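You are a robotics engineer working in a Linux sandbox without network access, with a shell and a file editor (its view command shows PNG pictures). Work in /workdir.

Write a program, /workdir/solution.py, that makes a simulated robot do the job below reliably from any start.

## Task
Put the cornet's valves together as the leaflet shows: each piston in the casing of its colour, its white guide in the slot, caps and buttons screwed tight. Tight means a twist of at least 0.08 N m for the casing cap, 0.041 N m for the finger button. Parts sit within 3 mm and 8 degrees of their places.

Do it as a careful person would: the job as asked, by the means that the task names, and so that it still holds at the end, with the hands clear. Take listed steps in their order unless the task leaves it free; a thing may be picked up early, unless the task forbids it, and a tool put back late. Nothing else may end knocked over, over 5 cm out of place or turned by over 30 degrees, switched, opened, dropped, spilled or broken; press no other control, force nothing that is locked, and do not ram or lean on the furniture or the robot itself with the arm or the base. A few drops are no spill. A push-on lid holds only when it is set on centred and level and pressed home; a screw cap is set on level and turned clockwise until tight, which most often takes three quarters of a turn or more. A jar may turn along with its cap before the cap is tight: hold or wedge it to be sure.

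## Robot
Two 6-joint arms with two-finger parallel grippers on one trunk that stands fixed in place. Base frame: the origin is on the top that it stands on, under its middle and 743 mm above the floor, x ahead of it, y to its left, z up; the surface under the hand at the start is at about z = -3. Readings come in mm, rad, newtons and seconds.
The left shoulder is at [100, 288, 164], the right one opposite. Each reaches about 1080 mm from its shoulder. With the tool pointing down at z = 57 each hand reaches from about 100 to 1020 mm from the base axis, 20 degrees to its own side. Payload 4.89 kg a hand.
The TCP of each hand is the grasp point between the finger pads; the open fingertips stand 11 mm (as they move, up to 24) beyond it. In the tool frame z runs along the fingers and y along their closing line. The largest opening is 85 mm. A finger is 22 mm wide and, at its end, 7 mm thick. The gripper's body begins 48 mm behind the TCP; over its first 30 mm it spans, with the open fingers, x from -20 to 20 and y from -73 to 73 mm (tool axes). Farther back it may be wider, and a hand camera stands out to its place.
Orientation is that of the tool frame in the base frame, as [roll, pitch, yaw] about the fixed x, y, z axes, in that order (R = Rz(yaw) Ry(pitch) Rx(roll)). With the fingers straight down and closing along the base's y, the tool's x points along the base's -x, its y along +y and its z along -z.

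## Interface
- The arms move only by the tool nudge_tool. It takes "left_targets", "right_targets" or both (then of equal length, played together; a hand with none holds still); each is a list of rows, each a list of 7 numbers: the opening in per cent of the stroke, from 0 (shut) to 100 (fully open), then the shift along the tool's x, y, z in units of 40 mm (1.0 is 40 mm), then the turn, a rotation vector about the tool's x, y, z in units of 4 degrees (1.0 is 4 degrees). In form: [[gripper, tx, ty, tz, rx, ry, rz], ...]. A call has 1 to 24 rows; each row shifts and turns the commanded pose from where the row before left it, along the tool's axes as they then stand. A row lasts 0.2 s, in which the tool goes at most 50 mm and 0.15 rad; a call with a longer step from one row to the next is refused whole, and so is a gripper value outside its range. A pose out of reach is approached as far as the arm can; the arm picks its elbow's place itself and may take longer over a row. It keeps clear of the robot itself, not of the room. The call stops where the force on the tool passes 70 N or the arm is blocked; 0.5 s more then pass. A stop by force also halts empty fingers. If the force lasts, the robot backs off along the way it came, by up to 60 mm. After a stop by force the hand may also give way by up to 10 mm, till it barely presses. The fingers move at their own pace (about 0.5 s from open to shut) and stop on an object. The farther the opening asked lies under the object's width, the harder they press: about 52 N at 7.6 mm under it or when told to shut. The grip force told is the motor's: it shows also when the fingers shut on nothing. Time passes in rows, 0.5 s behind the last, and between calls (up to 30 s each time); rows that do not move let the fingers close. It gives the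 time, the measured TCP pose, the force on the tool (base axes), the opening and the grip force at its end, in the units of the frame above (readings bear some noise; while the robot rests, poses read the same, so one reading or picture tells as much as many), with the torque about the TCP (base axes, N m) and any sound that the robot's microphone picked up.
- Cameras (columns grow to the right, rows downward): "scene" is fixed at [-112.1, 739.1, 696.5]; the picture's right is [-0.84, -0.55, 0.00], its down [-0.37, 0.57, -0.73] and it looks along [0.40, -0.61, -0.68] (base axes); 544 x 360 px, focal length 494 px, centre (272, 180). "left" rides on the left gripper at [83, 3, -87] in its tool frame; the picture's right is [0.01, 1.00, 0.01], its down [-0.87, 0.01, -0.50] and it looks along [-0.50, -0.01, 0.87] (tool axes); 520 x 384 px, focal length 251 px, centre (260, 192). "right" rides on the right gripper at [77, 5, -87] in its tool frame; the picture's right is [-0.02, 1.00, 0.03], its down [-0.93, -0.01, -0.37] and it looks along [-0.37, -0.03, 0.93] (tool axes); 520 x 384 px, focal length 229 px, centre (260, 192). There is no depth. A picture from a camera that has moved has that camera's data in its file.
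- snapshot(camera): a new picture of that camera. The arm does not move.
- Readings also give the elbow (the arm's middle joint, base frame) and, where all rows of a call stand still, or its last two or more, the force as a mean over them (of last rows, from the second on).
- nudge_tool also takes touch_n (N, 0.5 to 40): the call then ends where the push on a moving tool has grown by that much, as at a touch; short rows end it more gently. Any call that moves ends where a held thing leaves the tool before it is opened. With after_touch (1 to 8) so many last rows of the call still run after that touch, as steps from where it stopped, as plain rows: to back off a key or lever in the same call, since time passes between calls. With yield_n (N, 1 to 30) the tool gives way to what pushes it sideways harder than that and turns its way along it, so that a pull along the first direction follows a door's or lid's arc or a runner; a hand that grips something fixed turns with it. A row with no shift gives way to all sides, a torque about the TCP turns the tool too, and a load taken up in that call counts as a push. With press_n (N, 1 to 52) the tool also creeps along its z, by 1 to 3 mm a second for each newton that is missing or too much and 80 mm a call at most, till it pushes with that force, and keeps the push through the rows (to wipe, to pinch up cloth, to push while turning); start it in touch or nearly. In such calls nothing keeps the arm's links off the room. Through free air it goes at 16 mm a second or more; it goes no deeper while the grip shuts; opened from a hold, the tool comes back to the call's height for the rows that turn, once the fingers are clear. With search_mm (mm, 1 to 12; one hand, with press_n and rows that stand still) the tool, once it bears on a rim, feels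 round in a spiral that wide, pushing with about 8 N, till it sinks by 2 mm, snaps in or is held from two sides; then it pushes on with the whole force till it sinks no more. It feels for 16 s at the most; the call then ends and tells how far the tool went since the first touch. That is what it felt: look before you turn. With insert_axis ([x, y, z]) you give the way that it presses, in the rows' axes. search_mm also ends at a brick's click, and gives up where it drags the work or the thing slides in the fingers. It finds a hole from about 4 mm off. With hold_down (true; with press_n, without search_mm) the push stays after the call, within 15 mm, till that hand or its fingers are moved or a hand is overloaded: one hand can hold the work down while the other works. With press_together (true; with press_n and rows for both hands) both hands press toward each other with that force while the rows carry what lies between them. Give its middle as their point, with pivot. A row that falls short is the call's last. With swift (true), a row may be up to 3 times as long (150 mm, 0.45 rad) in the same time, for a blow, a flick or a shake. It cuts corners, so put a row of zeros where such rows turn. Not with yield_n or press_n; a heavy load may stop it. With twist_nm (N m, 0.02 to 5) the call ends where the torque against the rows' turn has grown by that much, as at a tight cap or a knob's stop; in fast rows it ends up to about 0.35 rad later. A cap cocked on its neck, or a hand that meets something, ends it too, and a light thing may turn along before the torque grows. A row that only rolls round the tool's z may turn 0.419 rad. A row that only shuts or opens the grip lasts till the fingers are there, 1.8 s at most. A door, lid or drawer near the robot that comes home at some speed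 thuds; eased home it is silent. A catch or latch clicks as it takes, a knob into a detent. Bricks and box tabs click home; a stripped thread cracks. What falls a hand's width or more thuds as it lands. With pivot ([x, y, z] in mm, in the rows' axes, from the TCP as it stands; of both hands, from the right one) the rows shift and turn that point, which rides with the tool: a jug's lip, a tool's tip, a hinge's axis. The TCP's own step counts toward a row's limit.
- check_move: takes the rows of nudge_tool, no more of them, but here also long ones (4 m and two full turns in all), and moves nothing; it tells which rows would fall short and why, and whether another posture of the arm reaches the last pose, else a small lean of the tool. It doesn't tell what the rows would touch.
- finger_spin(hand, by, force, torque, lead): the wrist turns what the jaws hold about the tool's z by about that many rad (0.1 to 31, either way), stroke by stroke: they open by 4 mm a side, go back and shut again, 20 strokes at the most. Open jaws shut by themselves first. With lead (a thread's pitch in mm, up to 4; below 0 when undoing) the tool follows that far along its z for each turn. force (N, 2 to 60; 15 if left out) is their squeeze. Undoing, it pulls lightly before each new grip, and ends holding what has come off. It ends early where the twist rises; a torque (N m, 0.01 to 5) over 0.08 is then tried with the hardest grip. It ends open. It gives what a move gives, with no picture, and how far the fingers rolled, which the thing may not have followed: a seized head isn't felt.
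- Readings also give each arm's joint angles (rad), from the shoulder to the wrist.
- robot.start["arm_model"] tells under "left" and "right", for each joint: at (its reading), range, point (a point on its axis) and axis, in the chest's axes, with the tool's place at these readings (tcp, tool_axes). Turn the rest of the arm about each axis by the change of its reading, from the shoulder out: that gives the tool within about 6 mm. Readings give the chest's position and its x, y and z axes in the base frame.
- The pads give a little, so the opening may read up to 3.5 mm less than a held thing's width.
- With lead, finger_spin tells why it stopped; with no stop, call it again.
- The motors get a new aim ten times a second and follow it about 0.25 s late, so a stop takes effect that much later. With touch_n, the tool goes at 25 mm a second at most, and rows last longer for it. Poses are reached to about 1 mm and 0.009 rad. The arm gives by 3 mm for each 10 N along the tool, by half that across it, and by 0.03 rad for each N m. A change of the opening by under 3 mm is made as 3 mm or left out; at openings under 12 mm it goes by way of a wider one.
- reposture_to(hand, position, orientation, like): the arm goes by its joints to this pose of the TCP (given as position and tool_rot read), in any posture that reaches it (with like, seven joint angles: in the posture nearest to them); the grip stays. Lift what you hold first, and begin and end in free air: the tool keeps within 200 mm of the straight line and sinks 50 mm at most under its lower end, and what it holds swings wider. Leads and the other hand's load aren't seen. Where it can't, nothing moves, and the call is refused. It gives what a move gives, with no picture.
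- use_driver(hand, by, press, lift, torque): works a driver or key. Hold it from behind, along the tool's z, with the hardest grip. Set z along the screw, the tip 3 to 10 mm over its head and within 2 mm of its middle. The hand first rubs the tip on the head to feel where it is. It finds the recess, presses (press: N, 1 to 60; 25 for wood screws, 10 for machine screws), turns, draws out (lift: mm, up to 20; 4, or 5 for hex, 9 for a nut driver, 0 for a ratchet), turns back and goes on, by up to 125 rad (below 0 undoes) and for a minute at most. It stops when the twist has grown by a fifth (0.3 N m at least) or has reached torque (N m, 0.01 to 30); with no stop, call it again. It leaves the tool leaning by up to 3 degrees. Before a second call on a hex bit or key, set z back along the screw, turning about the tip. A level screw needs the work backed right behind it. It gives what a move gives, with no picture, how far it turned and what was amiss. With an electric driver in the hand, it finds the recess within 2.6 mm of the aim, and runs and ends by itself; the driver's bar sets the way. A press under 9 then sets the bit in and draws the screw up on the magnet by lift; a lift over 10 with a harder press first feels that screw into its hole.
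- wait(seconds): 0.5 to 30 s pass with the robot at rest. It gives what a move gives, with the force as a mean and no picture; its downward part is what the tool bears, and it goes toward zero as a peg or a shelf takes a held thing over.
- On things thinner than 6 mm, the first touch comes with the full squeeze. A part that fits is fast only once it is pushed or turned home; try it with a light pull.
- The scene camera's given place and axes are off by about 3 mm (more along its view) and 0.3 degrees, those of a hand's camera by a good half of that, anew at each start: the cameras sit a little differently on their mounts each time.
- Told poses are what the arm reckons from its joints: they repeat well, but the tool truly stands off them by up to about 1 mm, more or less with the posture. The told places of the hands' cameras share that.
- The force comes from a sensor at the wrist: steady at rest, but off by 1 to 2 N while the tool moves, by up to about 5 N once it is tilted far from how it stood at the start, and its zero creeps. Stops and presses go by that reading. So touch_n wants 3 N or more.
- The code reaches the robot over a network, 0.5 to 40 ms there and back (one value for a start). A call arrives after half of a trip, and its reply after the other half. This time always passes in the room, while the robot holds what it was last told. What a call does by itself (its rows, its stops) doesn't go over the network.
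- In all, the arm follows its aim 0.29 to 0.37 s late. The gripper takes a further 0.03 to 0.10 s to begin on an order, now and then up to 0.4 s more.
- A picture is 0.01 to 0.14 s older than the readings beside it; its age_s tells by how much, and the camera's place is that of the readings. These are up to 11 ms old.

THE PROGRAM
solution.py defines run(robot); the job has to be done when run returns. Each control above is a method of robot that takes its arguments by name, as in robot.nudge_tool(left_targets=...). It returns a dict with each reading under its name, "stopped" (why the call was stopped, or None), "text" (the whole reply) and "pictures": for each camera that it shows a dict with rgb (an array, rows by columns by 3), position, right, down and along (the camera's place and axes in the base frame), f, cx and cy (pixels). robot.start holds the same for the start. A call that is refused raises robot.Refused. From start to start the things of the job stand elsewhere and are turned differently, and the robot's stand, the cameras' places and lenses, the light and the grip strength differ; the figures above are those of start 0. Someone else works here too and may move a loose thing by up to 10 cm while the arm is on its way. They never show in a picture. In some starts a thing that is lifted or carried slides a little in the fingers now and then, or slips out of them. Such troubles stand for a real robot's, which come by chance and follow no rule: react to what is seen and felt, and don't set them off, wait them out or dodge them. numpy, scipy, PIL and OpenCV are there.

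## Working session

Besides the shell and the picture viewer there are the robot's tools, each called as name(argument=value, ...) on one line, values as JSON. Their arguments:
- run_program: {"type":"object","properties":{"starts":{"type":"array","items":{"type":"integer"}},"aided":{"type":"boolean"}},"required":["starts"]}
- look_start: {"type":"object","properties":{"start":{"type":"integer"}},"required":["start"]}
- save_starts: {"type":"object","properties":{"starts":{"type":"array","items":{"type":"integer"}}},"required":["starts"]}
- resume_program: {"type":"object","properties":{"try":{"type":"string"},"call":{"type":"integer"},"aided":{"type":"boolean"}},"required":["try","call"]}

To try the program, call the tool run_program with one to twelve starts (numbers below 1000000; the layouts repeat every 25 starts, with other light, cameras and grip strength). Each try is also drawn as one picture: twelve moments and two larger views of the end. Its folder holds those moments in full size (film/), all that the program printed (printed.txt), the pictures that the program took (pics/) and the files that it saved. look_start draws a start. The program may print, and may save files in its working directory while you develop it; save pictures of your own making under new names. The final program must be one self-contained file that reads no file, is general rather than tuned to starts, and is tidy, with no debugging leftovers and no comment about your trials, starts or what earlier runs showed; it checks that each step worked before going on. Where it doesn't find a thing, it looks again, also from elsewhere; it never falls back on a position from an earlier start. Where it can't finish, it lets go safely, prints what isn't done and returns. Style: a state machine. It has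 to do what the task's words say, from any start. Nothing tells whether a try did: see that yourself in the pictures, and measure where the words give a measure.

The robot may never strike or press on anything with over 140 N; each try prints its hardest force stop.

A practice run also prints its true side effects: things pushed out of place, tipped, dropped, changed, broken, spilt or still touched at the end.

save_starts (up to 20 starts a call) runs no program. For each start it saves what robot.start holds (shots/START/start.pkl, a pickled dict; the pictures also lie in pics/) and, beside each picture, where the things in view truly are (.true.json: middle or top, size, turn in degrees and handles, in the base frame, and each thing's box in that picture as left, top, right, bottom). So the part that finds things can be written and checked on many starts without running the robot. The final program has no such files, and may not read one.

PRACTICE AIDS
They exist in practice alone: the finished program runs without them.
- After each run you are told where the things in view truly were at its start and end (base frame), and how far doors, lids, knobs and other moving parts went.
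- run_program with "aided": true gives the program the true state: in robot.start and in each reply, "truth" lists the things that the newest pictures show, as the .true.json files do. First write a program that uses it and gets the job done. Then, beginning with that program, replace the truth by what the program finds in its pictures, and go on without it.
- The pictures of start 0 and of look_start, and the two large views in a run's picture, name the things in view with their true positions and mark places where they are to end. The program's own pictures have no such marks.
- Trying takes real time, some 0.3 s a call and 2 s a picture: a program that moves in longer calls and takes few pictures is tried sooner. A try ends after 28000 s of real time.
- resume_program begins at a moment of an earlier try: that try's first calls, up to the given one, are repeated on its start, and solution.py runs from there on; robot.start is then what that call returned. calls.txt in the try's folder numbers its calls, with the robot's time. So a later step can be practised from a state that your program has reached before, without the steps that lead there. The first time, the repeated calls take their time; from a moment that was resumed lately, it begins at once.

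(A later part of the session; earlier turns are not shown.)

```bash
cd /workdir && cat dev/src/a_geometry.py dev/src/b_robot_model.py dev/src/c_bench.py
```

```text
"""Puts the three valves of a cornet together: springs, pistons, caps, finger buttons.

Lengths are in mm and in the base frame. Measures of the cornet and its parts are nominal; they are
multiplied by the size factor that is measured on the cornet. The state machine is at the end.
"""
import collections
import contextlib
import enum
import functools
import itertools
import math
from dataclasses import dataclass, field, replace

import cv2
import numpy as np
from scipy import ndimage
from scipy.optimize import least_squares
from scipy.sparse.csgraph import dijkstra
from scipy.spatial.transform import Rotation

# ---------------------------------------------------------------------------------------- geometry

EX, EY, UP = np.eye(3)
POINTING_DOWN = np.diag([-1.0, 1.0, -1.0])


def norm(v):
    return np.sqrt(np.einsum("...i,...i", v, v))


def dot(a, b):
    return np.einsum("...i,...i", a, b)


def unit(v):
    v = np.asarray(v, float)
    return v / np.maximum(norm(v), 1e-9)[..., None]


def wrap(degrees):
    return (degrees + 180.0) % 360.0 - 180.0


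def turn(axis, degrees):
    """Rotation matrix, or matrices, about an axis."""
    vector = np.radians(degrees)[..., None] * np.asarray(axis, float)
    return Rotation.from_rotvec(vector.reshape(-1, 3)).as_matrix().reshape(*vector.shape, 3)


def heading(degrees):
    angle = np.radians(degrees)
    return np.stack([np.cos(angle), np.sin(angle), 0 * angle], -1)


def bearing(v):
    return np.degrees(np.arctan2(v[..., 1], v[..., 0]))


def angle_between(a, b):
    return np.degrees(np.arccos(np.clip(dot(unit(a), unit(b)), -1, 1)))


def across(axis):
    """Two unit vectors at right angles to an axis and to each other."""
    first = unit(np.cross(axis, [0.31, 0.52, 0.43]))
    return first, np.cross(axis, first)


def axes_round(axis, way):
    """Axes whose z is the axis and whose x is turned toward the way."""
    side = unit(np.cross(axis, way))
    return np.stack([np.cross(side, axis), side, axis + 0 * side], -1)


def tool_axes(yaw, pitch=0.0, roll=0.0):
    """The tool pointing down, its camera looking toward yaw; pitch tips the fingers that way."""
    return turn(UP, yaw) @ turn(-EY, pitch) @ turn(EX, roll) @ POINTING_DOWN


@dataclass(frozen=True)
class Pose:
    """A rigid placement, or an array of them."""
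    p: np.ndarray
    R: np.ndarray

    def __getitem__(self, index):
        return Pose(self.p[index], self.R[index])

    def __len__(self):
        return len(self.p)

    @staticmethod
    def stack(poses):
        return Pose(np.concatenate([q.p.reshape(-1, 3) for q in poses]),
                    np.concatenate([q.R.reshape(-1, 3, 3) for q in poses]))

    @staticmethod
    def putting(local, target, axes):
        """The pose with these axes that puts a point of its own frame on the target."""
        p = target - np.einsum("...ij,...j", axes, np.asarray(local, float))
        return Pose(p, np.broadcast_to(axes, (*p.shape, 3)).copy())

    def shifted(self, by):
        return Pose.putting(np.zeros(3), self.p + by, self.R)

    def backed(self, distance):
        return self.shifted(-distance * self.R[..., 2])

    def out(self, points):
        """Points of this frame in the base frame."""
        points = np.asarray(points, float)
        return points @ np.swapaxes(self.R, -1, -2) + (self.p[..., None, :] if points.ndim > 1 else self.p)

    def into(self, points):
        return (points - self.p) @ self.R

    def turn_to(self, other):
        """The rotation vector, in degrees and in this frame, that leads to the other's axes."""
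        return np.degrees(Rotation.from_matrix(self.R.T @ other.R).as_rotvec())

    def toward(self, other, share):
        spin = Rotation.from_rotvec(share * np.radians(self.turn_to(other)))
        return Pose(self.p + share * (other.p - self.p), self.R @ spin.as_matrix())


def line_between(a, b, step=20.0, step_degrees=6.0):
    """Poses along the straight way from a to b, without a."""
    count = max(1, math.ceil(norm(b.p - a.p) / step), math.ceil(norm(a.turn_to(b)) / step_degrees))
    return a.toward(b, np.arange(1, count + 1)[:, None] / count)


class Solid:
    """A convex body, with the corners of its hull and the signed distance of points from it."""

    def bounds(self):
        return np.array([self.hull.min(0), self.hull.max(0)])


class Box(Solid):
    def __init__(self, frame, low, high):
        low, high = np.asarray(low, float), np.asarray(high, float)
        self.frame = Pose(frame.out((low + high) / 2), frame.R)
        self.half = (high - low) / 2
        self.hull = frame.out(list(itertools.product(*zip(low, high))))

    def distance(self, points):
        over = np.abs(self.frame.into(points)) - self.half
        return norm(np.maximum(over, 0)) + np.minimum(over.max(-1), 0)


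class Cone(Solid):
    """A cylinder or cone with flat ends."""

    def __init__(self, start, end, radius, end_radius=None):
        self.start, end = np.asarray(start, float), np.asarray(end, float)
        self.axis, self.length = unit(end - self.start), norm(end - self.start)
        self.radius = radius
        end_radius = radius if end_radius is None else end_radius
        self.slope = (end_radius - radius) / self.length
        ring = heading(np.arange(0, 360, 22.5))[:, :2] @ np.array(across(self.axis))
        self.hull = np.r_[self.start + radius * ring, end + end_radius * ring]

    def distance(self, points):
        offset = points - self.start
        along = offset @ self.axis
        radial = np.sqrt(np.maximum(dot(offset, offset) - along ** 2, 0))
        side = (radial - self.radius - self.slope * np.clip(along, 0, self.length)) / math.hypot(1, self.slope)
        ends = np.maximum(-along, along - self.length)
        return np.hypot(np.maximum(side, 0), np.maximum(ends, 0)) + np.minimum(np.maximum(side, ends), 0)


def distance_to(solids, points, far=90.0):
    """Distance of each point from the nearest solid, exact up to far."""
    flat = points.reshape(-1, 3)
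    x, y, z = np.ascontiguousarray(flat.T)
    nearest = np.full(len(flat), far)
    bounds = np.reshape([solid.bounds for solid in solids], (-1, 2, 3)) + [[-far], [far]]
    in_range = ((bounds[:, 0] < flat.max(0, initial=-np.inf)) & (bounds[:, 1] > flat.min(0, initial=np.inf))).all(-1)
    for solid, (low, high) in itertools.compress(zip(solids, bounds), in_range):
        near = np.flatnonzero((z < high[2]) & (z > low[2]) & (x > low[0]) & (x < high[0]) & (y > low[1]) & (y < high[1]))
        if len(near):
            nearest[near] = np.minimum(nearest[near], solid.distance(flat[near]))
    return nearest.reshape(points.shape[:-1])


def distance_to_segment(points, start, end):
    way = end - start
    share = np.clip(dot(points - start, way) / dot(way, way), 0, 1)
    return norm(points - start - share[..., None] * way)


def maximise(score, mean, spread, rounds=8, samples=200):
    """Cross-entropy search; score takes rows of parameters. Gives the best row and its score."""
    rng = np.random.default_rng(0)
    mean, root = np.array(mean, float), np.diag(np.array(spread, float))
    best, best_score = mean, -np.inf
    for _ in range(rounds):
        rows = mean + rng.standard_normal((samples, len(mean))) @ root.T
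        rows[0], rows[1] = mean, best
        scores = score(rows)
        order = np.argsort(-scores)[:max(8, samples // 10)]
        best, best_score = rows[order[0]], scores[order[0]]
        offsets = rows[order] - (mean + rows[order].mean(0)) / 2
        mean = rows[order].mean(0)
        root = np.linalg.cholesky(0.9 * offsets.T @ offsets / len(order) + 0.1 * root @ root.T + 1e-12 * np.eye(len(mean)))
    return best, float(best_score)


# ------------------------------------------------------------------------------------- robot model

SIDES = {"left": 1, "right": -1}
UPPER_ARM, FOREARM, WRIST_ASIDE, WRIST_LINK, TOOL_LENGTH = 425.0, 392.0, 134.0, 100.0, 242.0
JOINT_LOW = np.array([-2.9, -1.6, 0.3, -1.1, 0.35, -3.0])
JOINT_HIGH = np.array([2.9, 1.9, 2.82, 4.7, 2.8, 3.0])
JOINT_STEP = math.radians(0.1)
FULL_OPENING = 85.0
PAD_HALF_WIDTH = 11.0
MAST = (np.array([0.0, 0.0, 70.0]), np.array([-175.0, 0.0, 860.0]), 22)
CAMERA_PLACE = np.array([80.0, 3.0, -87.0])


def arm_base(side):
    return np.array([60.0, 420.0 * side, 164.0])


def joint_angles(side, tool):
    """Inverse kinematics with the elbow up; NaN where a pose is out of reach."""
    z, x = tool.R[..., 2], tool.R[..., 0]
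    wrist = tool.p - TOOL_LENGTH * z - arm_base(side)
    with np.errstate(invalid="ignore"):
        swing = bearing(wrist) + side * np.degrees(np.arcsin(WRIST_ASIDE / norm(wrist[..., :2])))
        ahead = heading(swing)
        inward = -side * np.cross(UP, ahead)
        link = unit(side * np.cross(inward, z))
        reach = wrist - WRIST_LINK * link
        a, c = dot(reach, ahead), reach[..., 2]
        elbow = np.arccos((a * a + c * c - UPPER_ARM ** 2 - FOREARM ** 2) / (2 * UPPER_ARM * FOREARM))
    shoulder = np.arctan2(a, c) - np.arctan2(FOREARM * np.sin(elbow), UPPER_ARM + FOREARM * np.cos(elbow))
    bend = shoulder + elbow - np.arctan2(-link[..., 2], dot(link, ahead))
    roll = -side * np.arctan2(dot(np.cross(-link, x), z), dot(-link, x))
    return np.stack([-side * np.radians(swing), shoulder, elbow, bend, np.arccos(np.clip(dot(z, inward), -1, 1)), roll], -1)


def arm_shape(side, joints):
    """Forward kinematics: the tool's pose, and the links as (start, end, radius) from the base out."""
    swing, shoulder, elbow, bend, tip, roll = np.moveaxis(joints[..., None], -2, 0)
    ahead = heading(np.degrees(-side * swing[..., 0]))
    inward = -side * np.cross(UP, ahead)
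    base = arm_base(side) + 0 * ahead
    knee = base + UPPER_ARM * (np.sin(shoulder) * ahead + np.cos(shoulder) * UP)
    cuff = knee + FOREARM * (np.sin(shoulder + elbow) * ahead + np.cos(shoulder + elbow) * UP)
    link = np.cos(shoulder + elbow - bend) * ahead - np.sin(shoulder + elbow - bend) * UP
    wrist = cuff + WRIST_ASIDE * inward + WRIST_LINK * link
    z = np.cos(tip) * inward + np.sin(tip) * side * np.cross(link, inward)
    x = -np.cos(roll) * link + side * np.sin(roll) * np.cross(z, link)
    links = [(base - 170 * UP, base + 20 * UP, 62), (base + 38 * inward, base + 158 * inward, 52),
             (base + 138 * inward, knee + 138 * inward, 55), (knee + 27 * inward, knee + 150 * inward, 58),
             (knee + 7 * inward, cuff + 7 * inward, 45), (cuff - 13 * inward, cuff + 127 * inward, 50),
             (wrist - 120 * link, wrist, 42), (wrist - 20 * z, wrist + 70 * z, 42)]
    return Pose(wrist + TOOL_LENGTH * z, np.stack([x, np.cross(z, x), z], -1)), links


def fingertip(opening):
    """How far the fingertips stand beyond the TCP."""
    return math.sqrt(57.15 ** 2 - (opening / 2 - 5.1) ** 2) - 32.2


def beads(start, end, radius, count):
    """Spheres (x, y, z, radius) along a line."""
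    share = np.linspace(0, 1, count)[:, None]
    centres = np.asarray(start, float)[..., None, :] * (1 - share) + np.asarray(end, float)[..., None, :] * share
    return np.concatenate([centres, np.full((*centres.shape[:-1], 1), float(radius))], -1)


def finger_pieces(opening):
    """The convex pieces of both fingers, each as spheres in the tool frame; the pads come first."""
    y, tip = opening / 2, fingertip(opening)
    pad = [beads((-11, y + back, tip - up), (11, y + back, tip - up), 0, 3 if up else 5)
           for back in (0, 7.3) for up in (0, 8, 18, 36)]
    pad_back = [beads((x, y + 9, tip - 11), (x, y + 10, tip - 40), 4.5, 4) for x in (-5, 5)]
    knuckle = [beads((x, y + 10, tip - 43), (x, y + 25, tip - 48), 7, 2) for x in (-8, 8)]
    outer = [beads((x, y + 25, tip - 48), (x, 52 + y / 3, -66 - y / 3), 8, 4) for x in (-7, 7)]
    inner = [beads((x, y + 8, tip - 44), (x, 13, -80), 7, 3) for x in (-13, 13)]
    return [np.concatenate(piece) * [1, sign, 1, 1] for piece in (pad, pad_back, knuckle, outer, inner) for sign in (1, -1)]


HAND_BODY = np.concatenate([
    beads((0, -24, -70), (0, 24, -70), 22, 3), beads((0, 0, -108), (0, 0, -135), 41, 2),
    beads((-41, -5, -98), (-41, 5, -110), 19, 2), beads((45, 0, -104), (55, 0, -102), 16, 2),
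    beads((80, -10, -101), (80, 14, -101), 26, 2)])


def hand_spheres(opening):
    return np.concatenate([*finger_pieces(opening), HAND_BODY])


# ------------------------------------------------------------------------------ things on the bench

@dataclass(frozen=True)
class Kind:
    name: str
    sections: tuple         # (from, to, radius) along the axis, from the foot; the fingers take the last
    bite: float             # how far the fingertips then reach below the part's top
    seat: float             # height of the foot over the casing's rim when it is fitted
    rings: tuple            # (height, radius, weight) of the circles that show as edges
    plain: tuple = ()       # (height, radius) of circles on faces without any edge
    chance: float = 0.0     # the evidence for it that clutter gives
    twist: float = 0.0      # N m that count as tight

    @property
    def height(self):
        return self.sections[-1][1]


STEM_TOP = 25.9
SPRING = Kind("spring", ((0, 36, 7.4),), bite=11, seat=STEM_TOP - 130,
              rings=((0, 7.3, 1), (36, 7.3, 1)), chance=2)
PISTON = Kind("piston", ((0, 64, 8.3), (64, 94, 2.3)), bite=28, seat=STEM_TOP - 94,
              rings=((0, 8.3, 1), (45.5, 8.3, 1), (64, 7.8, 1), (94, 2, 2)), plain=((52, 8.3), (57, 8.3)))
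CAP = Kind("cap", ((0, 10, 12.6),), bite=7.5, seat=-5,
           rings=((0, 12.6, 1), (0, 10.7, 0.5), (8, 12.6, 0.6), (10, 10.7, 1), (10, 2.6, 3)), plain=((10, 6.7),),
           chance=10, twist=0.08)
BUTTON = Kind("button", ((0, 6, 4.2), (6, 14, 8.5)), bite=8.5, seat=STEM_TOP - 3.6,
              rings=((0, 4.1, 1), (0, 2, 1), (6, 8.4, 1), (14, 7.6, 1.3)), plain=((14, 3.5),), twist=0.041)
ORDER = (SPRING, PISTON, CAP, BUTTON)
SMALL_KINDS = (SPRING, CAP, BUTTON)
CONVINCING = 9.0
HUES = {"red": 35, "green": 135, "blue": -108}

CASING_PLACES, RIM_HEIGHT, BORE, NECK = (27.0, 0.0, -27.0), 133.5, 9.1, 10.7
GUIDE_RADIUS, GUIDE_HEIGHTS = 10.2, (58.5, 60.0, 61.5, 63.0)
RACK_PLACES, RACK_FLOOR = (-55.0, 0.0, 55.0), 12.0
CORNET_BOARD = ((-60, -180, 0), (60, 180, 12))
RACK_BOARD = ((-95, -93, 0), (95, 37, 8))
TRAY_BOARD = ((-95, -65, 0), (95, 65, 8))
CORNET_BLOCKS = (((-29, -45, 11), (29, 45, 37)), ((20, -128, 11), (48, -112, 85)))
RACK_PEGS, TRAY_PEGS = ((-60, 4.5, 13),), ((30, 9.3, 3), (-30, 4.5, 10))    # rows of three: y, radius, height
RACK_BLOCK = ((-80, -16, 7), (80, 16, 35))
CORNET_TUBES = (
    ((-24, 178, 97, 13), (-24, 165, 97, 12), (-24, 150, 97, 7), (-24, -122, 97, 6), (-24, -141, 87, 6),
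     (-24, -147, 67, 6), (-24, -140, 47, 6), (-24, -122, 38, 6), (-24, -85, 38, 6), (0, -55, 40, 6), (0, -38, 42, 6)),
    ((0, -38, 62, 6), (0, -108, 62, 6), (0, -116, 71, 6), (0, -108, 80, 6), (0, -38, 80, 6)),
    ((0, 38, 62, 6), (0, 78, 62, 6), (0, 86, 71, 6), (0, 78, 80, 6), (0, 38, 80, 6)),
    ((-10, 0, 60, 6), (-32, 0, 60, 6), (-40, 0, 68, 6), (-32, 0, 77, 6), (-10, 0, 77, 6)),
    ((0, 38, 42, 6), (0, 58, 41, 6), (35, 88, 40, 6), (35, 112, 40, 6), (35, 130, 47, 6), (35, 137, 67, 6.5),
     (35, 130, 86, 6.5), (35, 112, 93, 6.5), (35, 0, 93, 8.5), (35, -70, 93, 11.5), (35, -110, 93, 15.5),
     (35, -140, 93, 22), (35, -161, 93, 31), (35, -174, 93, 42), (35, -184, 93, 59)))
LEAFLET_HALF = (210.0, 148.5)
BASE_FRAME = Pose(np.zeros(3), np.eye(3))
UNEXPLORED = (((130, -150, 0), (390, 150, 190)), ((390, -400, 0), (760, 400, 270)))     # avoided until it is seen


@dataclass(frozen=True, eq=False)
class Part:
    kind: Kind
    size: float
    centre: np.ndarray
    axis: np.ndarray = field(default_factory=UP.copy)   # from the foot to the top
    colour: str = None
    guide: np.ndarray = None                            # the way that a piston's guide points
    strength: float = math.inf                          # how strongly the pictures speak for it
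    examined: bool = False

    def at(self, height):
        """The point of the axis at a nominal height over the foot."""
        return self.centre + (height - self.kind.height / 2) * self.size * self.axis

    @property
    def top(self):
        return self.at(self.kind.height)

    @property
    def width(self):
        return 2 * self.kind.sections[-1][2] * self.size

    @property
    def tilt(self):
        return float(angle_between(self.axis, UP))

    def solids(self):
        return [Cone(self.at(low), self.at(high), radius * self.size) for low, high, radius in self.kind.sections]

    def spheres(self):
        return np.pad(np.concatenate([solid.hull[::2] for solid in self.solids()]), ((0, 0), (0, 1)))

    def overlaps(self, other):
        return norm((self.centre - other.centre)[:2]) < 14

    def straightened(self):
        """What is nearly upright or nearly level is taken to be so."""
        tilt = 90 * round(self.tilt / 90)
        return replace(self, axis=unit(self.axis * ([1, 1, 0] if tilt == 90 else UP))) if abs(self.tilt - tilt) < 8 else self

    def between_pads(self):
        """A part in the tool frame, as the closing pads centre and align it."""
        return replace(self, centre=self.centre * [1, 0, 1], axis=unit(self.axis * [1, 0, 1]))

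    def seen_from(self, pose):
        guide = None if self.guide is None else self.guide @ pose.R
        return replace(self, centre=pose.into(self.centre), axis=self.axis @ pose.R, guide=guide)

    def carried_by(self, pose):
        guide = None if self.guide is None else pose.R @ self.guide
        return replace(self, centre=pose.out(self.centre), axis=pose.R @ self.axis, guide=guide)


@dataclass(frozen=True)
class Fixture:
    """Something screwed to the table: its origin on the table, its turn and its size factor."""
    origin: np.ndarray
    yaw: float
    size: float = 1.0

    @property
    def frame(self):
        return Pose(self.origin, turn(UP, self.yaw))

    def at(self, points):
        return self.frame.out(np.asarray(points, float) * self.size)

    def box(self, corners):
        return Box(self.frame, *(np.array(corners, float) * self.size))

    def cone(self, start, end):
        return Cone(self.at(start[:3]), self.at(end[:3]), start[3] * self.size, end[3] * self.size)


@dataclass(eq=False)
class Valve:
    place: float            # along the cornet
    colour: str
    parts: list = field(default_factory=list)

    @property
    def lacks(self):
        return ORDER[len(self.parts):]

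    def at(self, cornet, height):
        """The point of the casing's axis at a nominal height over its rim."""
        return cornet.at((0, self.place, RIM_HEIGHT + height))


class Bench:
    """What is known of the table and of everything that stands on it."""

    def __init__(self):
        self.level = -5.0
        self.leaflet = None     # pose of the printed face: x to the left, y up the sheet, z out of its back
        self.cornet = self.rack = self.tray = None
        self.parts = []         # the loose ones, and guesses at them
        self.valves = []
        self.fixed = self.fixed_things()

    @property
    def size(self):
        return self.cornet.size

    def settle(self, cornet):
        """Takes the table's height and the size factor from the exactly measured cornet."""
        self.cornet, self.level = cornet, cornet.origin[2]
        self.rack = Fixture(np.r_[self.rack.origin[:2], self.level], self.rack.yaw, cornet.size)
        self.tray = Fixture(np.r_[self.tray.origin[:2], self.level], self.tray.yaw)
        self.fixed = self.fixed_things()

    def boards(self):
        boards = ((self.cornet, CORNET_BOARD), (self.rack, RACK_BOARD), (self.tray, TRAY_BOARD))
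        return [fixture.box(corners) for fixture, corners in boards if fixture]

    def uprights(self):
        """The fixed things that stand up from the table and the boards."""
        solids = [Cone((0, 0, -10), (0, 0, 100), 54), Cone(*MAST)]
        if self.leaflet is not None:
            width, height = LEAFLET_HALF
            floor = Pose(self.leaflet.p * [1, 1, 0] + self.level * UP, turn(UP, bearing(self.leaflet.R[:, 1])))
            solids += [Box(self.leaflet, (-width - 3, -height - 3, -2), (width + 3, height + 3, 10)),
                       Box(floor, (0, -width, 0), (130, width, 150))]
        if self.cornet:
            solids += [self.cornet.box(block) for block in CORNET_BLOCKS]
            solids += [self.cornet.cone(a, b) for tube in CORNET_TUBES for a, b in zip(tube, tube[1:])]
            for y in CASING_PLACES:
                solids += [self.cornet.cone((0, y, 37, 12), (0, y, RIM_HEIGHT - 7, 11.7)),
                           self.cornet.cone((0, y, RIM_HEIGHT - 7, NECK), (0, y, RIM_HEIGHT, NECK))]
        if self.rack:
            solids.append(self.rack.box(RACK_BLOCK))
        return solids

    def pegs(self):
        """The pegs and screw heads on the boards."""
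        solids = []
        for fixture, (low, high), rows in ((self.cornet, CORNET_BOARD, ()), (self.rack, RACK_BOARD, RACK_PEGS), (self.tray, TRAY_BOARD, TRAY_PEGS)):
            pegs = [(x, *row) for x in RACK_PLACES for row in rows]
            pegs += [(x, y, 3.3, 2) for x in (low[0] + 7.5, high[0] - 7.5) for y in (low[1] + 7.5, high[1] - 7.5)]
            solids += [fixture.cone((x, y, high[2], r), (x, y, high[2] + height, r)) for x, y, r, height in pegs if fixture]
        return solids

    def fixed_things(self):
        table = Box(BASE_FRAME, (-900, -1500, -400), (1500, 1500, self.level))
        unexplored = [] if self.cornet else [Box(BASE_FRAME, *corners) for corners in UNEXPLORED]
        return [table] + self.boards() + self.uprights() + self.pegs() + unexplored

    def solids(self, without=None):
        parts = [part for part in self.parts if part.strength > CONVINCING and part is not without]
        parts += [part for valve in self.valves for part in valve.parts]
        return self.fixed + [solid for part in parts for solid in part.solids()]

    def floor(self, points):
        """Height of the table or the board under each point."""
        heights = np.full(points.shape[:-1], self.level)
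        for board in self.boards():
            on_it = (np.abs(board.frame.into(points))[..., :2] < board.half[:2]).all(-1)
            heights = np.where(on_it, self.level + 2 * board.half[2], heights)
        return heights
```

```bash
cd /workdir && cat dev/src/m_arm.py dev/src/n_plans.py
```

```text
# ---------------------------------------------------------------------------------- moving the arms

class Setback(Exception):
    """A step did not work out; the state machine goes on from what it then sees and feels."""


SQUEEZE = 4.5                # how far under a part's width the fingers are told to close
GIVE = 0.3                   # mm that the arm yields for each newton along the tool
TRAVEL_MARGIN = 12.0
OVER_LOOSE_PARTS = 58.0
SELF_MARGIN = 28.0
SHOULDER_ROOM = 90.0
SHOULDER_TUCKED_IN = 0.25   # from this swing on, the shoulder is turned away from the work
TRAVEL_WEIGHTS = np.array([1.0, 1.0, 0.8, 0.5, 0.5, 0.15])


def parked(swing):
    """Joint angles with the arm drawn back and the hand high over the table."""
    return np.array([swing, -0.3, 1.15, 0.85, math.pi / 2, 0.0])


class Arm:
    """One arm with its gripper and camera. It keeps track of the commanded pose, which rows are relative to."""

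    def __init__(self, robot, readings, bench, name):
        self.robot, self.readings, self.bench, self.name, self.side = robot, readings, bench, name, SIDES[name]
        self.aim, self.opening = self.pose, self.gap
        self.unloaded = self.read("wrist_force")
        self.other = None
        self.held = None        # the part in the fingers, in the tool frame
        self.mount_error = np.zeros(6)
        self.cornet = None      # where this arm's own camera sees it

    def read(self, what):
        return np.array(self.readings[f"{self.name}_{what}"], float)

    @property
    def pose(self):
        return Pose(self.read("position"), Rotation.from_euler("xyz", self.read("tool_rot")).as_matrix())

    @property
    def gap(self):
        return float(np.clip(self.read("finger_gap"), 0, FULL_OPENING))

    @property
    def load(self):
        """The force on the tool, less what the sensor last read in free air."""
        return self.read("wrist_force") - self.unloaded

    @property
    def joints(self):
        return joint_angles(self.side, self.aim)

    def links(self):
        return arm_shape(self.side, self.joints)[1]

    def look(self):
        self.readings.update(self.robot.wait(seconds=0.8))
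        picture = self.robot.snapshot(camera=self.name)["pictures"][self.name]
        arms = [Cone(a - r * unit(b - a), b + r * unit(b - a), r + 8) for arm in (self, self.other) for a, b, r in arm.links()[:3]]
        return View(picture, self.pose, self.gap, self.mount_error, arms)

    # Plain moves

    def follow(self, path, opening=None, push=None, **limits):
        """Plays the poses, pushing with that many newtons at most. Gives why it stopped early, or None."""
        self.opening = self.opening if opening is None else float(opening)
        for first in range(0, len(path), 24):
            piece = path[first:first + 24]
            if push:
                limits["touch_n"] = float(np.clip(push + self.load @ unit(piece.p[-1] - self.aim.p), 3, 40))
            try:
                reply = self.robot.nudge_tool(**self.rows(piece), **limits)
            except self.robot.Refused as refusal:
                raise Setback(f"a move was refused: {refusal}")
            self.readings.update(reply)
            miss = norm(self.pose.p - piece.p[-1]) - GIVE * norm(self.load)
            if reply["stopped"] or miss > 8 or norm(self.pose.turn_to(piece[-1])) > 4:
                self.aim = self.pose
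                return reply["stopped"] or "the arm fell short"
            self.aim = piece[-1].toward(self.pose, 0.5 if norm(self.load) < 1.5 else 0)
        return None

    def rows(self, path):
        starts = Pose.stack([self.aim, path])
        rows = [[100 * self.opening / FULL_OPENING, *start.into(end.p) / 40, *start.turn_to(end) / 4] for start, end in zip(starts, path)]
        return {f"{self.name}_targets": np.array(rows).tolist()}

    def move(self, goal, **limits):
        return self.follow(line_between(self.aim, goal), **limits)

    def grip(self, opening):
        self.follow(Pose.stack([self.aim] * 3), opening)

    def go(self, path):
        """Follows a path through free air."""
        stopped = self.follow(path)
        if stopped:
            raise Setback(f"the {self.name} arm was stopped on its way: {stopped}")
        self.unloaded = self.read("wrist_force")
        self.check_hold()

    def feel(self, goal, push, step=5.0):
        """Moves toward the goal till it pushes with that many newtons. Tells whether that ended the move."""
        stopped = self.follow(line_between(self.aim, goal, step), push=push)
        self.check_hold()
        if stopped and "asked" not in stopped:
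            raise Setback(f"the {self.name} arm was stopped: {stopped}")
        return bool(stopped)

    def close_on(self, part):
        """Shuts the fingers. Tells whether something as wide as the part is between them."""
        self.grip(max(part.width - SQUEEZE, 0))
        return self.grips(part)

    def grips(self, part):
        return abs(self.gap - part.width) < 2.2

    def check_hold(self):
        if self.held and not self.grips(self.held):
            raise Setback(f"the {self.held.kind.name} has left the fingers")

    def let_go(self, opening):
        self.held = None
        self.grip(opening)

    # Room to move

    def hand(self, opening, held=None):
        return np.concatenate([hand_spheres(opening)] + ([held.spheres()] if held else []))

    def body(self, joints, hand):
        """Centres and radii of spheres round the hand, the wrist and the long links."""
        tool, links = arm_shape(self.side, joints)
        wrist = np.concatenate([beads(*link, 4) for link in links[5:]], -2)
        rest = np.concatenate([beads(*link, count) for link, count in zip(links[2:5], (9, 3, 9))], -2)
        return (tool.out(hand[:, :3]), hand[:, 3]), (wrist[..., :3], wrist[..., 3]), (rest[..., :3], rest[..., 3])

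    def least_swing(self, solids):
        """How far outward the arm may swing before its shoulder, which then comes forward, gets near something."""
        swings = np.arange(SHOULDER_TUCKED_IN, -2.0, -0.02)
        shoulder = beads(*arm_shape(self.side, np.outer(swings, np.eye(6)[0]))[1][1], 4)[..., :3]
        free = (distance_to(solids, shoulder, SHOULDER_ROOM).min(-1) >= SHOULDER_ROOM) & bool(self.bench.cornet)
        return swings[max(np.cumprod(free).sum() - 1, 0)]

    def can_stand(self, joints, hand):
        """Which of these postures keep the joints in range and the arm off the robot and the bench."""
        fine = ((joints > JOINT_LOW) & (joints < JOINT_HIGH)).all(-1)
        solids = self.bench.solids()
        fine &= joints[:, 0] > min(self.least_swing(solids), self.joints[0] - 0.002)
        if fine.any():
            groups, links = self.body(joints[fine], hand), arm_shape(self.side, joints[fine])[1]
            *post, thickness = self.other.links()[0]
            pairs = [*itertools.product(groups, (MAST, (*post, thickness + 5))), *itertools.product(groups[:2], links[:3])]
            spare = [(distance_to_segment(centres, start[..., None, :], end[..., None, :]) - radii - radius).min(-1) - SELF_MARGIN
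                     for (centres, radii), (start, end, radius) in pairs]
            spare += [(distance_to(solids, centres, 80.0) - radii).min(-1) - 18 for centres, radii in groups[1:]]
            fine[fine] = np.min(spare, 0) > 0
        return fine

    def passes(self, joints, hand, links):
        """Which of these postures keep clear of these links of the other arm."""
        gaps = [(distance_to_segment(centres, start, end) - radii - radius).min(-1)
                for centres, radii in self.body(joints, hand) for start, end, radius in links]
        return np.min(gaps, 0) > 32

    @staticmethod
    def clearance(poses, hand, solids):
        return (distance_to(solids, poses.out(hand[:, :3]), 60.0) - hand[:, 3]).min(-1)

    def sweep(self, start, end):
        """Joint angles from start to end, about a row apart."""
        count = 1
        while True:
            joints = np.linspace(start, end, count + 1)
            poses = arm_shape(self.side, joints)[0]
            turns = Rotation.from_matrix(np.swapaxes(poses.R[:-1], 1, 2) @ poses.R[1:]).magnitude()
            excess = max(norm(np.diff(poses.p, axis=0)).max() / 36, turns.max() / 0.13)
            if excess <= 1:
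                return joints
            count = math.ceil(count * excess)

    def route(self, goal):
        """A free way to these joint angles through a small roadmap whose edges are checked when needed, or None."""
        hand, solids = self.hand(self.gap, self.held), self.bench.solids()
        ends = arm_shape(self.side, np.array([self.joints, goal]))[0]
        rng = np.random.default_rng(0)
        stops = [ends] + [ends.shifted(rise * UP) for rise in (30, 70, 130, 200, 280, 360)] + [ends.backed(50), ends.backed(120)]
        stops.append(Pose(rng.uniform((180, -400, 240), (600, 400, 480), (30, 3)), tool_axes(rng.uniform(-120, 120, 30))))
        stops = Pose.stack(stops)
        nodes, margins = joint_angles(self.side, stops), self.clearance(stops, hand, solids)
        usable = self.can_stand(nodes, hand) & (margins > TRAVEL_MARGIN)
        usable[usable] = self.passes(nodes[usable], hand, self.other.links())
        cramped, usable[:2] = not usable[0], True
        nodes, margins = nodes[usable], np.minimum(margins[usable] - 1.5, TRAVEL_MARGIN)
        costs, checked = norm((nodes[:, None] - nodes) * TRAVEL_WEIGHTS) + 0.05, set()

        def is_free(a, b):
            joints = np.linspace(nodes[a], nodes[b], 3 * len(self.sweep(nodes[a], nodes[b])))[1:]
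            under_way = joints[norm((joints - nodes[0]) * TRAVEL_WEIGHTS) > 0.06 * cramped]
            return (self.clearance(arm_shape(self.side, joints)[0], hand, solids).min() > min(margins[a], margins[b])
                    and self.can_stand(under_way, hand).all() and self.passes(under_way, hand, self.other.links()).all())

        for _ in range(150):
            before, chain = dijkstra(costs, indices=1, return_predecessors=True)[1], [0]
            while chain[-1] != 1:
                if before[chain[-1]] < 0:
                    return None
                chain.append(before[chain[-1]])
            for a, b in zip(chain, chain[1:]):
                if (a, b) not in checked and not is_free(a, b):
                    costs[a, b] = costs[b, a] = 0
                    break
                checked.add((a, b))
            else:
                return arm_shape(self.side, np.concatenate([self.sweep(nodes[a], nodes[b])[1:] for a, b in zip(chain, chain[1:])]))[0]
        return None

    def robot_agrees(self, path):
        """Asks the robot whether it reaches the path, thinned to one call."""
        thinned = path[np.unique(np.linspace(0, len(path) - 1, 24).round().astype(int))]
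        try:
            return "fall short" not in self.robot.check_move(**self.rows(thinned))["text"]
        except self.robot.Refused:
            return False

    def back_off(self):
        """Draws the hand upward or backward till it and what it holds are in free air."""
        solids, hand = self.bench.solids(), self.hand(self.gap, self.held)
        paths = [line_between(self.aim, self.aim.shifted(140 * way), 7) for way in (UP, -self.aim.R[:, 2])]
        path = max(paths, key=lambda path: round(min(self.clearance(path, hand_spheres(self.opening), solids).min(), 1)))
        self.follow(path[:1 + np.argmax(np.minimum(self.clearance(path, hand, solids), TRAVEL_MARGIN + 3))])

    def park(self, suits=lambda links: True):
        """Lifts the arm out of the way, to a posture whose links suit. Tells whether there was one."""
        for swing in (0.3, 0.1, -0.1, -0.3, 0.7, -0.7, 1.1, 1.5, 2.0, 2.6):
            joints = parked(swing)
            if not suits(arm_shape(self.side, joints)[1]) or not self.can_stand(joints[None], self.hand(self.opening))[0]:
                continue
            if np.abs(joints - self.joints).max() < 0.02:
                return True
            path = self.route(joints)
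            if path is not None and self.robot_agrees(path):
                self.go(path)
                return True
        return False

    def travel(self, goal, then=None, opening=None):
        """Goes to the goal, from where the poses 'then' have to be in reach too. Tells whether there was a way."""
        onward = Pose.stack([goal] if then is None else [goal, then])
        joints, hand = joint_angles(self.side, onward), self.hand(self.gap if opening is None else opening, self.held)
        if not self.can_stand(joints, hand).all():
            return False
        if self.other.aim.p[2] < 500 or not self.passes(joints, hand, self.other.links()).all():
            if not self.other.park(lambda links: self.passes(joints, hand, links).all()):
                return False
        if opening is not None and opening < self.opening:
            self.grip(opening)
        path = self.route(joints[0])
        if path is None or not self.robot_agrees(Pose.stack([path, onward])):
            return False
        self.go(path)
        if opening is not None and opening > self.opening:
            self.grip(opening)
        return True

    # Looking closely

    def viewpoints(self, target, radius, pitches, without):
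        """Poses from which the camera sees a ball round the target, the way to the camera at each, and how good the view is."""
        yaw, pitch, depth = np.array(list(itertools.product(range(0, 360, 15), pitches, (45, 70, 105, 150, 210)))).T
        poses = Pose.putting(np.c_[38 - 0.25 * depth, 0 * depth, depth], target, tool_axes(yaw, pitch))
        hand, solids = self.hand(FULL_OPENING), self.bench.solids()
        poses = poses[self.clearance(poses, hand, solids) > TRAVEL_MARGIN + 3]
        poses = poses[poses.out(hand[:, :3])[..., 2].min(-1) > self.bench.level + OVER_LOOSE_PARTS]
        poses = poses[self.can_stand(joint_angles(self.side, poses), hand)]
        sights = poses.out(CAMERA_PLACE) - target
        rim = target + radius * np.r_[heading(np.arange(0, 360, 60)), [UP]]
        rays = rim[:, None] + unit(sights[:, None] + target - rim)[:, :, None] * np.arange(8, 170, 8)[:, None]
        hidden = distance_to(self.bench.solids(without), rays, 10.0) < 1
        for start, end, thickness in arm_shape(self.side, joint_angles(self.side, poses))[1][:3]:
            hidden |= distance_to_segment(rays, start[:, None, None], end[:, None, None]) < thickness + 5
        return poses, unit(sights), (1.02 - hidden.any(-1).mean(-1)) ** 3 / norm(sights)

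    def look_around(self, target, radius, count, pitches=(-20, 0, 20, 40), without=None, side=None):
        """Takes close pictures of a place from different sides, or from as near as it can to one side."""
        poses, sights, worth = self.viewpoints(target, radius, pitches, without)
        if side is not None:
            worth *= np.exp(-(angle_between(sights, side) / 30) ** 2)
        views = []
        for _ in range(count + 8):
            if len(views) == count or not worth.any():
                break
            best = np.argmax(worth)
            if self.travel(poses[best], opening=FULL_OPENING):
                views.append(self.look())
                worth *= np.minimum(angle_between(sights, sights[best]) / 55, 1)
            worth[angle_between(sights, sights[best]) < 8] = 0
        return views


# --------------------------------------------------------------- planning how to take and put a part

ALL_ROUND = np.arange(0, 360, 15)
OVER_THE_VALVES = 50.0


@dataclass(frozen=True)
class Visit:
    """A pose at which the fingers close or open, and the free pose from which a straight move leads to it."""
    pose: Pose
    hover: Pose
    opening: float


@functools.cache
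def holds(kind, size):
    """Ways for a part to sit between the pads, in the tool frame; the square and central ones come first."""
    low, high, radius = kind.sections[-1]
    tip, usual, ranked = fingertip(2 * radius * size), kind.bite * size / 2, []
    for lean, ahead, back in itertools.product(range(-170, 181, 10), (0, -2, 2, -4, 4, -7, 7, -9, 9), (usual, 6.5, 2.8, 1.6)):
        axis, pinch = turn(EY, lean) @ -UP, np.array([ahead, 0, tip - back])
        hold = Part(kind, size, pinch - (kind.height - kind.bite) / 2 * size * axis, axis)
        line = hold.at(np.arange(low, high, 0.25)[:, None])
        if np.count_nonzero((np.abs(line[:, 0]) < PAD_HALF_WIDTH) & (line[:, 2] < tip)) / 4 >= 6:
            ranked.append((abs(lean) + 3 * abs(ahead) + 3 * abs(back - usual), hold))
    return [hold for _, hold in sorted(ranked, key=lambda entry: entry[0])]


def placings(hold, centre, axis, ways):
    """Tool poses that give a held part this centre and axis and turn its guide, or else the closing line, these ways."""
    mark = EY if hold.guide is None else hold.guide
    return Pose.putting(hold.centre, centre, axes_round(axis, ways) @ axes_round(hold.axis, mark).T)


def working_hand(width, opening):
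    """The room that the hand needs to close on a part; all but the pads get a margin."""
    spheres = np.concatenate([*finger_pieces(width), hand_spheres(opening)])
    return spheres + np.outer(spheres[:, 3] > 0, (0, 0, 0, 2))


def visits(arm, poses, hold, solids, rise, spares=(14, 8)):
    """Those of the poses at which the hand has room to close or open round the part, the handiest first."""
    poses = poses[poses.R[:, 2, 2] < -0.45]
    for opening in (max(hold.width + spare, 13) for spare in spares):
        hand = working_hand(hold.width, opening)
        gaps = distance_to(solids, poses.out(hand[:, :3]), 55.0) - hand[:, 3]
        free = gaps.min(-1) > 1
        joints = joint_angles(arm.side, poses[free])
        if np.isnan(joints).any(-1).all():
            continue
        effort = np.log(1 + np.exp(-gaps[free] / 4).sum(-1)) + 0.5 * norm((joints - parked(0.6)) * TRAVEL_WEIGHTS)
        order = np.argsort(effort)
        for pose in poses[free][order][arm.can_stand(joints[order], hand)]:
            overhangs = [solid for solid in solids if solid.bounds[0, 2] > pose.out(hold.top)[2]]
            for way in (UP, -pose.R[:, 2]):
                path = line_between(pose, pose.shifted(rise * way), 6)
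                if (abs(way @ pose.R[:, 1]) < 0.1 and arm.clearance(path, hand, solids).min() > 1
                        and arm.clearance(path, hold.spheres(), overhangs).min() > 1
                        and arm.can_stand(joint_angles(arm.side, path[-1:]), hand)[0]):
                    yield Visit(pose, path[-1], opening)
                    break
                if hold.kind is PISTON:     # it comes out of a hole
                    break
        poses = poses[~free]


def fittings(arm, hold, valve, solids):
    """Visits that bring a held part as near to its seat in the valve as the fingers can."""
    kind, cornet = hold.kind, arm.cornet
    if kind.twist and hold.tilt < 172:
        return
    spins = np.array([180] if kind is PISTON else [0, 180] if kind.twist else ALL_ROUND)
    for foot in {SPRING: (-20, -17), PISTON: (-61,)}.get(kind, (kind.seat,)):
        poses = placings(hold, valve.at(cornet, foot + kind.height / 2), UP, heading(cornet.yaw + spins))
        for visit in visits(arm, poses, hold, solids, (OVER_THE_VALVES - foot) * hold.size, (6,)):
            if norm((visit.hover.p - visit.pose.p)[:2]) < 0.1:
                yield visit


def free_spots(arm, without=None):
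    """Empty places on the table where this arm can work from straight above."""
    bench = arm.bench
    spots = grid(np.arange(140, 520, 20), np.arange(-440, 441, 20), bench.level).reshape(-1, 3)
    spots = spots[arm.can_stand(joint_angles(arm.side, Pose.putting(30 * UP, spots, tool_axes(0))), hand_spheres(FULL_OPENING))]
    room = distance_to(bench.solids(without)[1:], spots + 10 * UP, 70.0)
    worth = room - np.abs(norm((spots - arm_base(arm.side))[:, :2]) - 480) / 10
    chosen = []
    for spot in spots[np.argsort(-np.where(room > 35, worth, -np.inf))][:np.count_nonzero(room > 35)]:
        if len(chosen) < 3 and all(norm(spot - other) > 90 for other in chosen):
            chosen.append(spot)
    return chosen


STANCES = ((0, 0), (0, 1.5), (0, 3), (0, 4.5), (90, 0), (90, 2.5), (100, 2.5), (100, 5), (180, 0), (180, 3))   # the best first


def restings(arm, hold, stance, spots, solids):
    """Visits that set a held part down on one of the spots: with that tilt, and that high over the table."""
    tilt, drop = stance
    closings, hand = heading(ALL_ROUND), working_hand(hold.width, hold.width + 8)
    axes = turn(closings, -tilt * np.sign(hold.axis[0] or 1)) @ UP
    for spot in spots:
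        centres = spot + np.outer(resting_height(hold.kind, axes) * hold.size + drop, UP)
        poses = placings(replace(hold, guide=None), centres, axes, closings)
        if arm.clearance(poses[0], hand, solids[:1]) < 1:
            return
        if 0 < tilt < 180:      # it has to lie so that the hand can then come at it from its top
            later = Pose.putting(25 * UP, spot + 25 * UP, tool_axes(bearing(axes), -55))
            poses = poses[arm.can_stand(joint_angles(arm.side, later), hand) & (arm.clearance(later, hand, solids) > 8)]
        yield from visits(arm, poses, hold, solids, 45)


def grasps(arms, part, valve, most=None):
    """Arms and visits that take a part: first so that it can be fitted at once, then so that it can be stood up."""
    solids = arms[0].bench.solids(part)
    closings = turn(part.axis, ALL_ROUND) @ unit(np.cross(part.axis, UP) + 1e-6 * EY)
    rise, takes = max(45, 0.9 * part.kind.height * part.size * part.axis[2]), []
    for hold, arm in itertools.product(holds(part.kind, part.size)[:most], arms):
        poses = placings(hold, part.centre, part.axis, closings)
        for number, visit in enumerate(visits(arm, poses, hold, solids, rise, (8,) if part.kind is PISTON else (14, 8))):
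            if number == 0:
                takes.append((arm, hold, visit))
            fits = any(fittings(arm, part.seen_from(visit.pose), valve, solids))
            if fits:
                yield arm, visit
            if part.guide is None and (not fits or number == 2):
                break
    spots = {arm: free_spots(arm, part) for arm in arms}
    for stance, (arm, hold, visit) in itertools.product(STANCES, takes):
        if any(restings(arm, hold, stance, spots[arm], solids)):
            yield arm, visit
```

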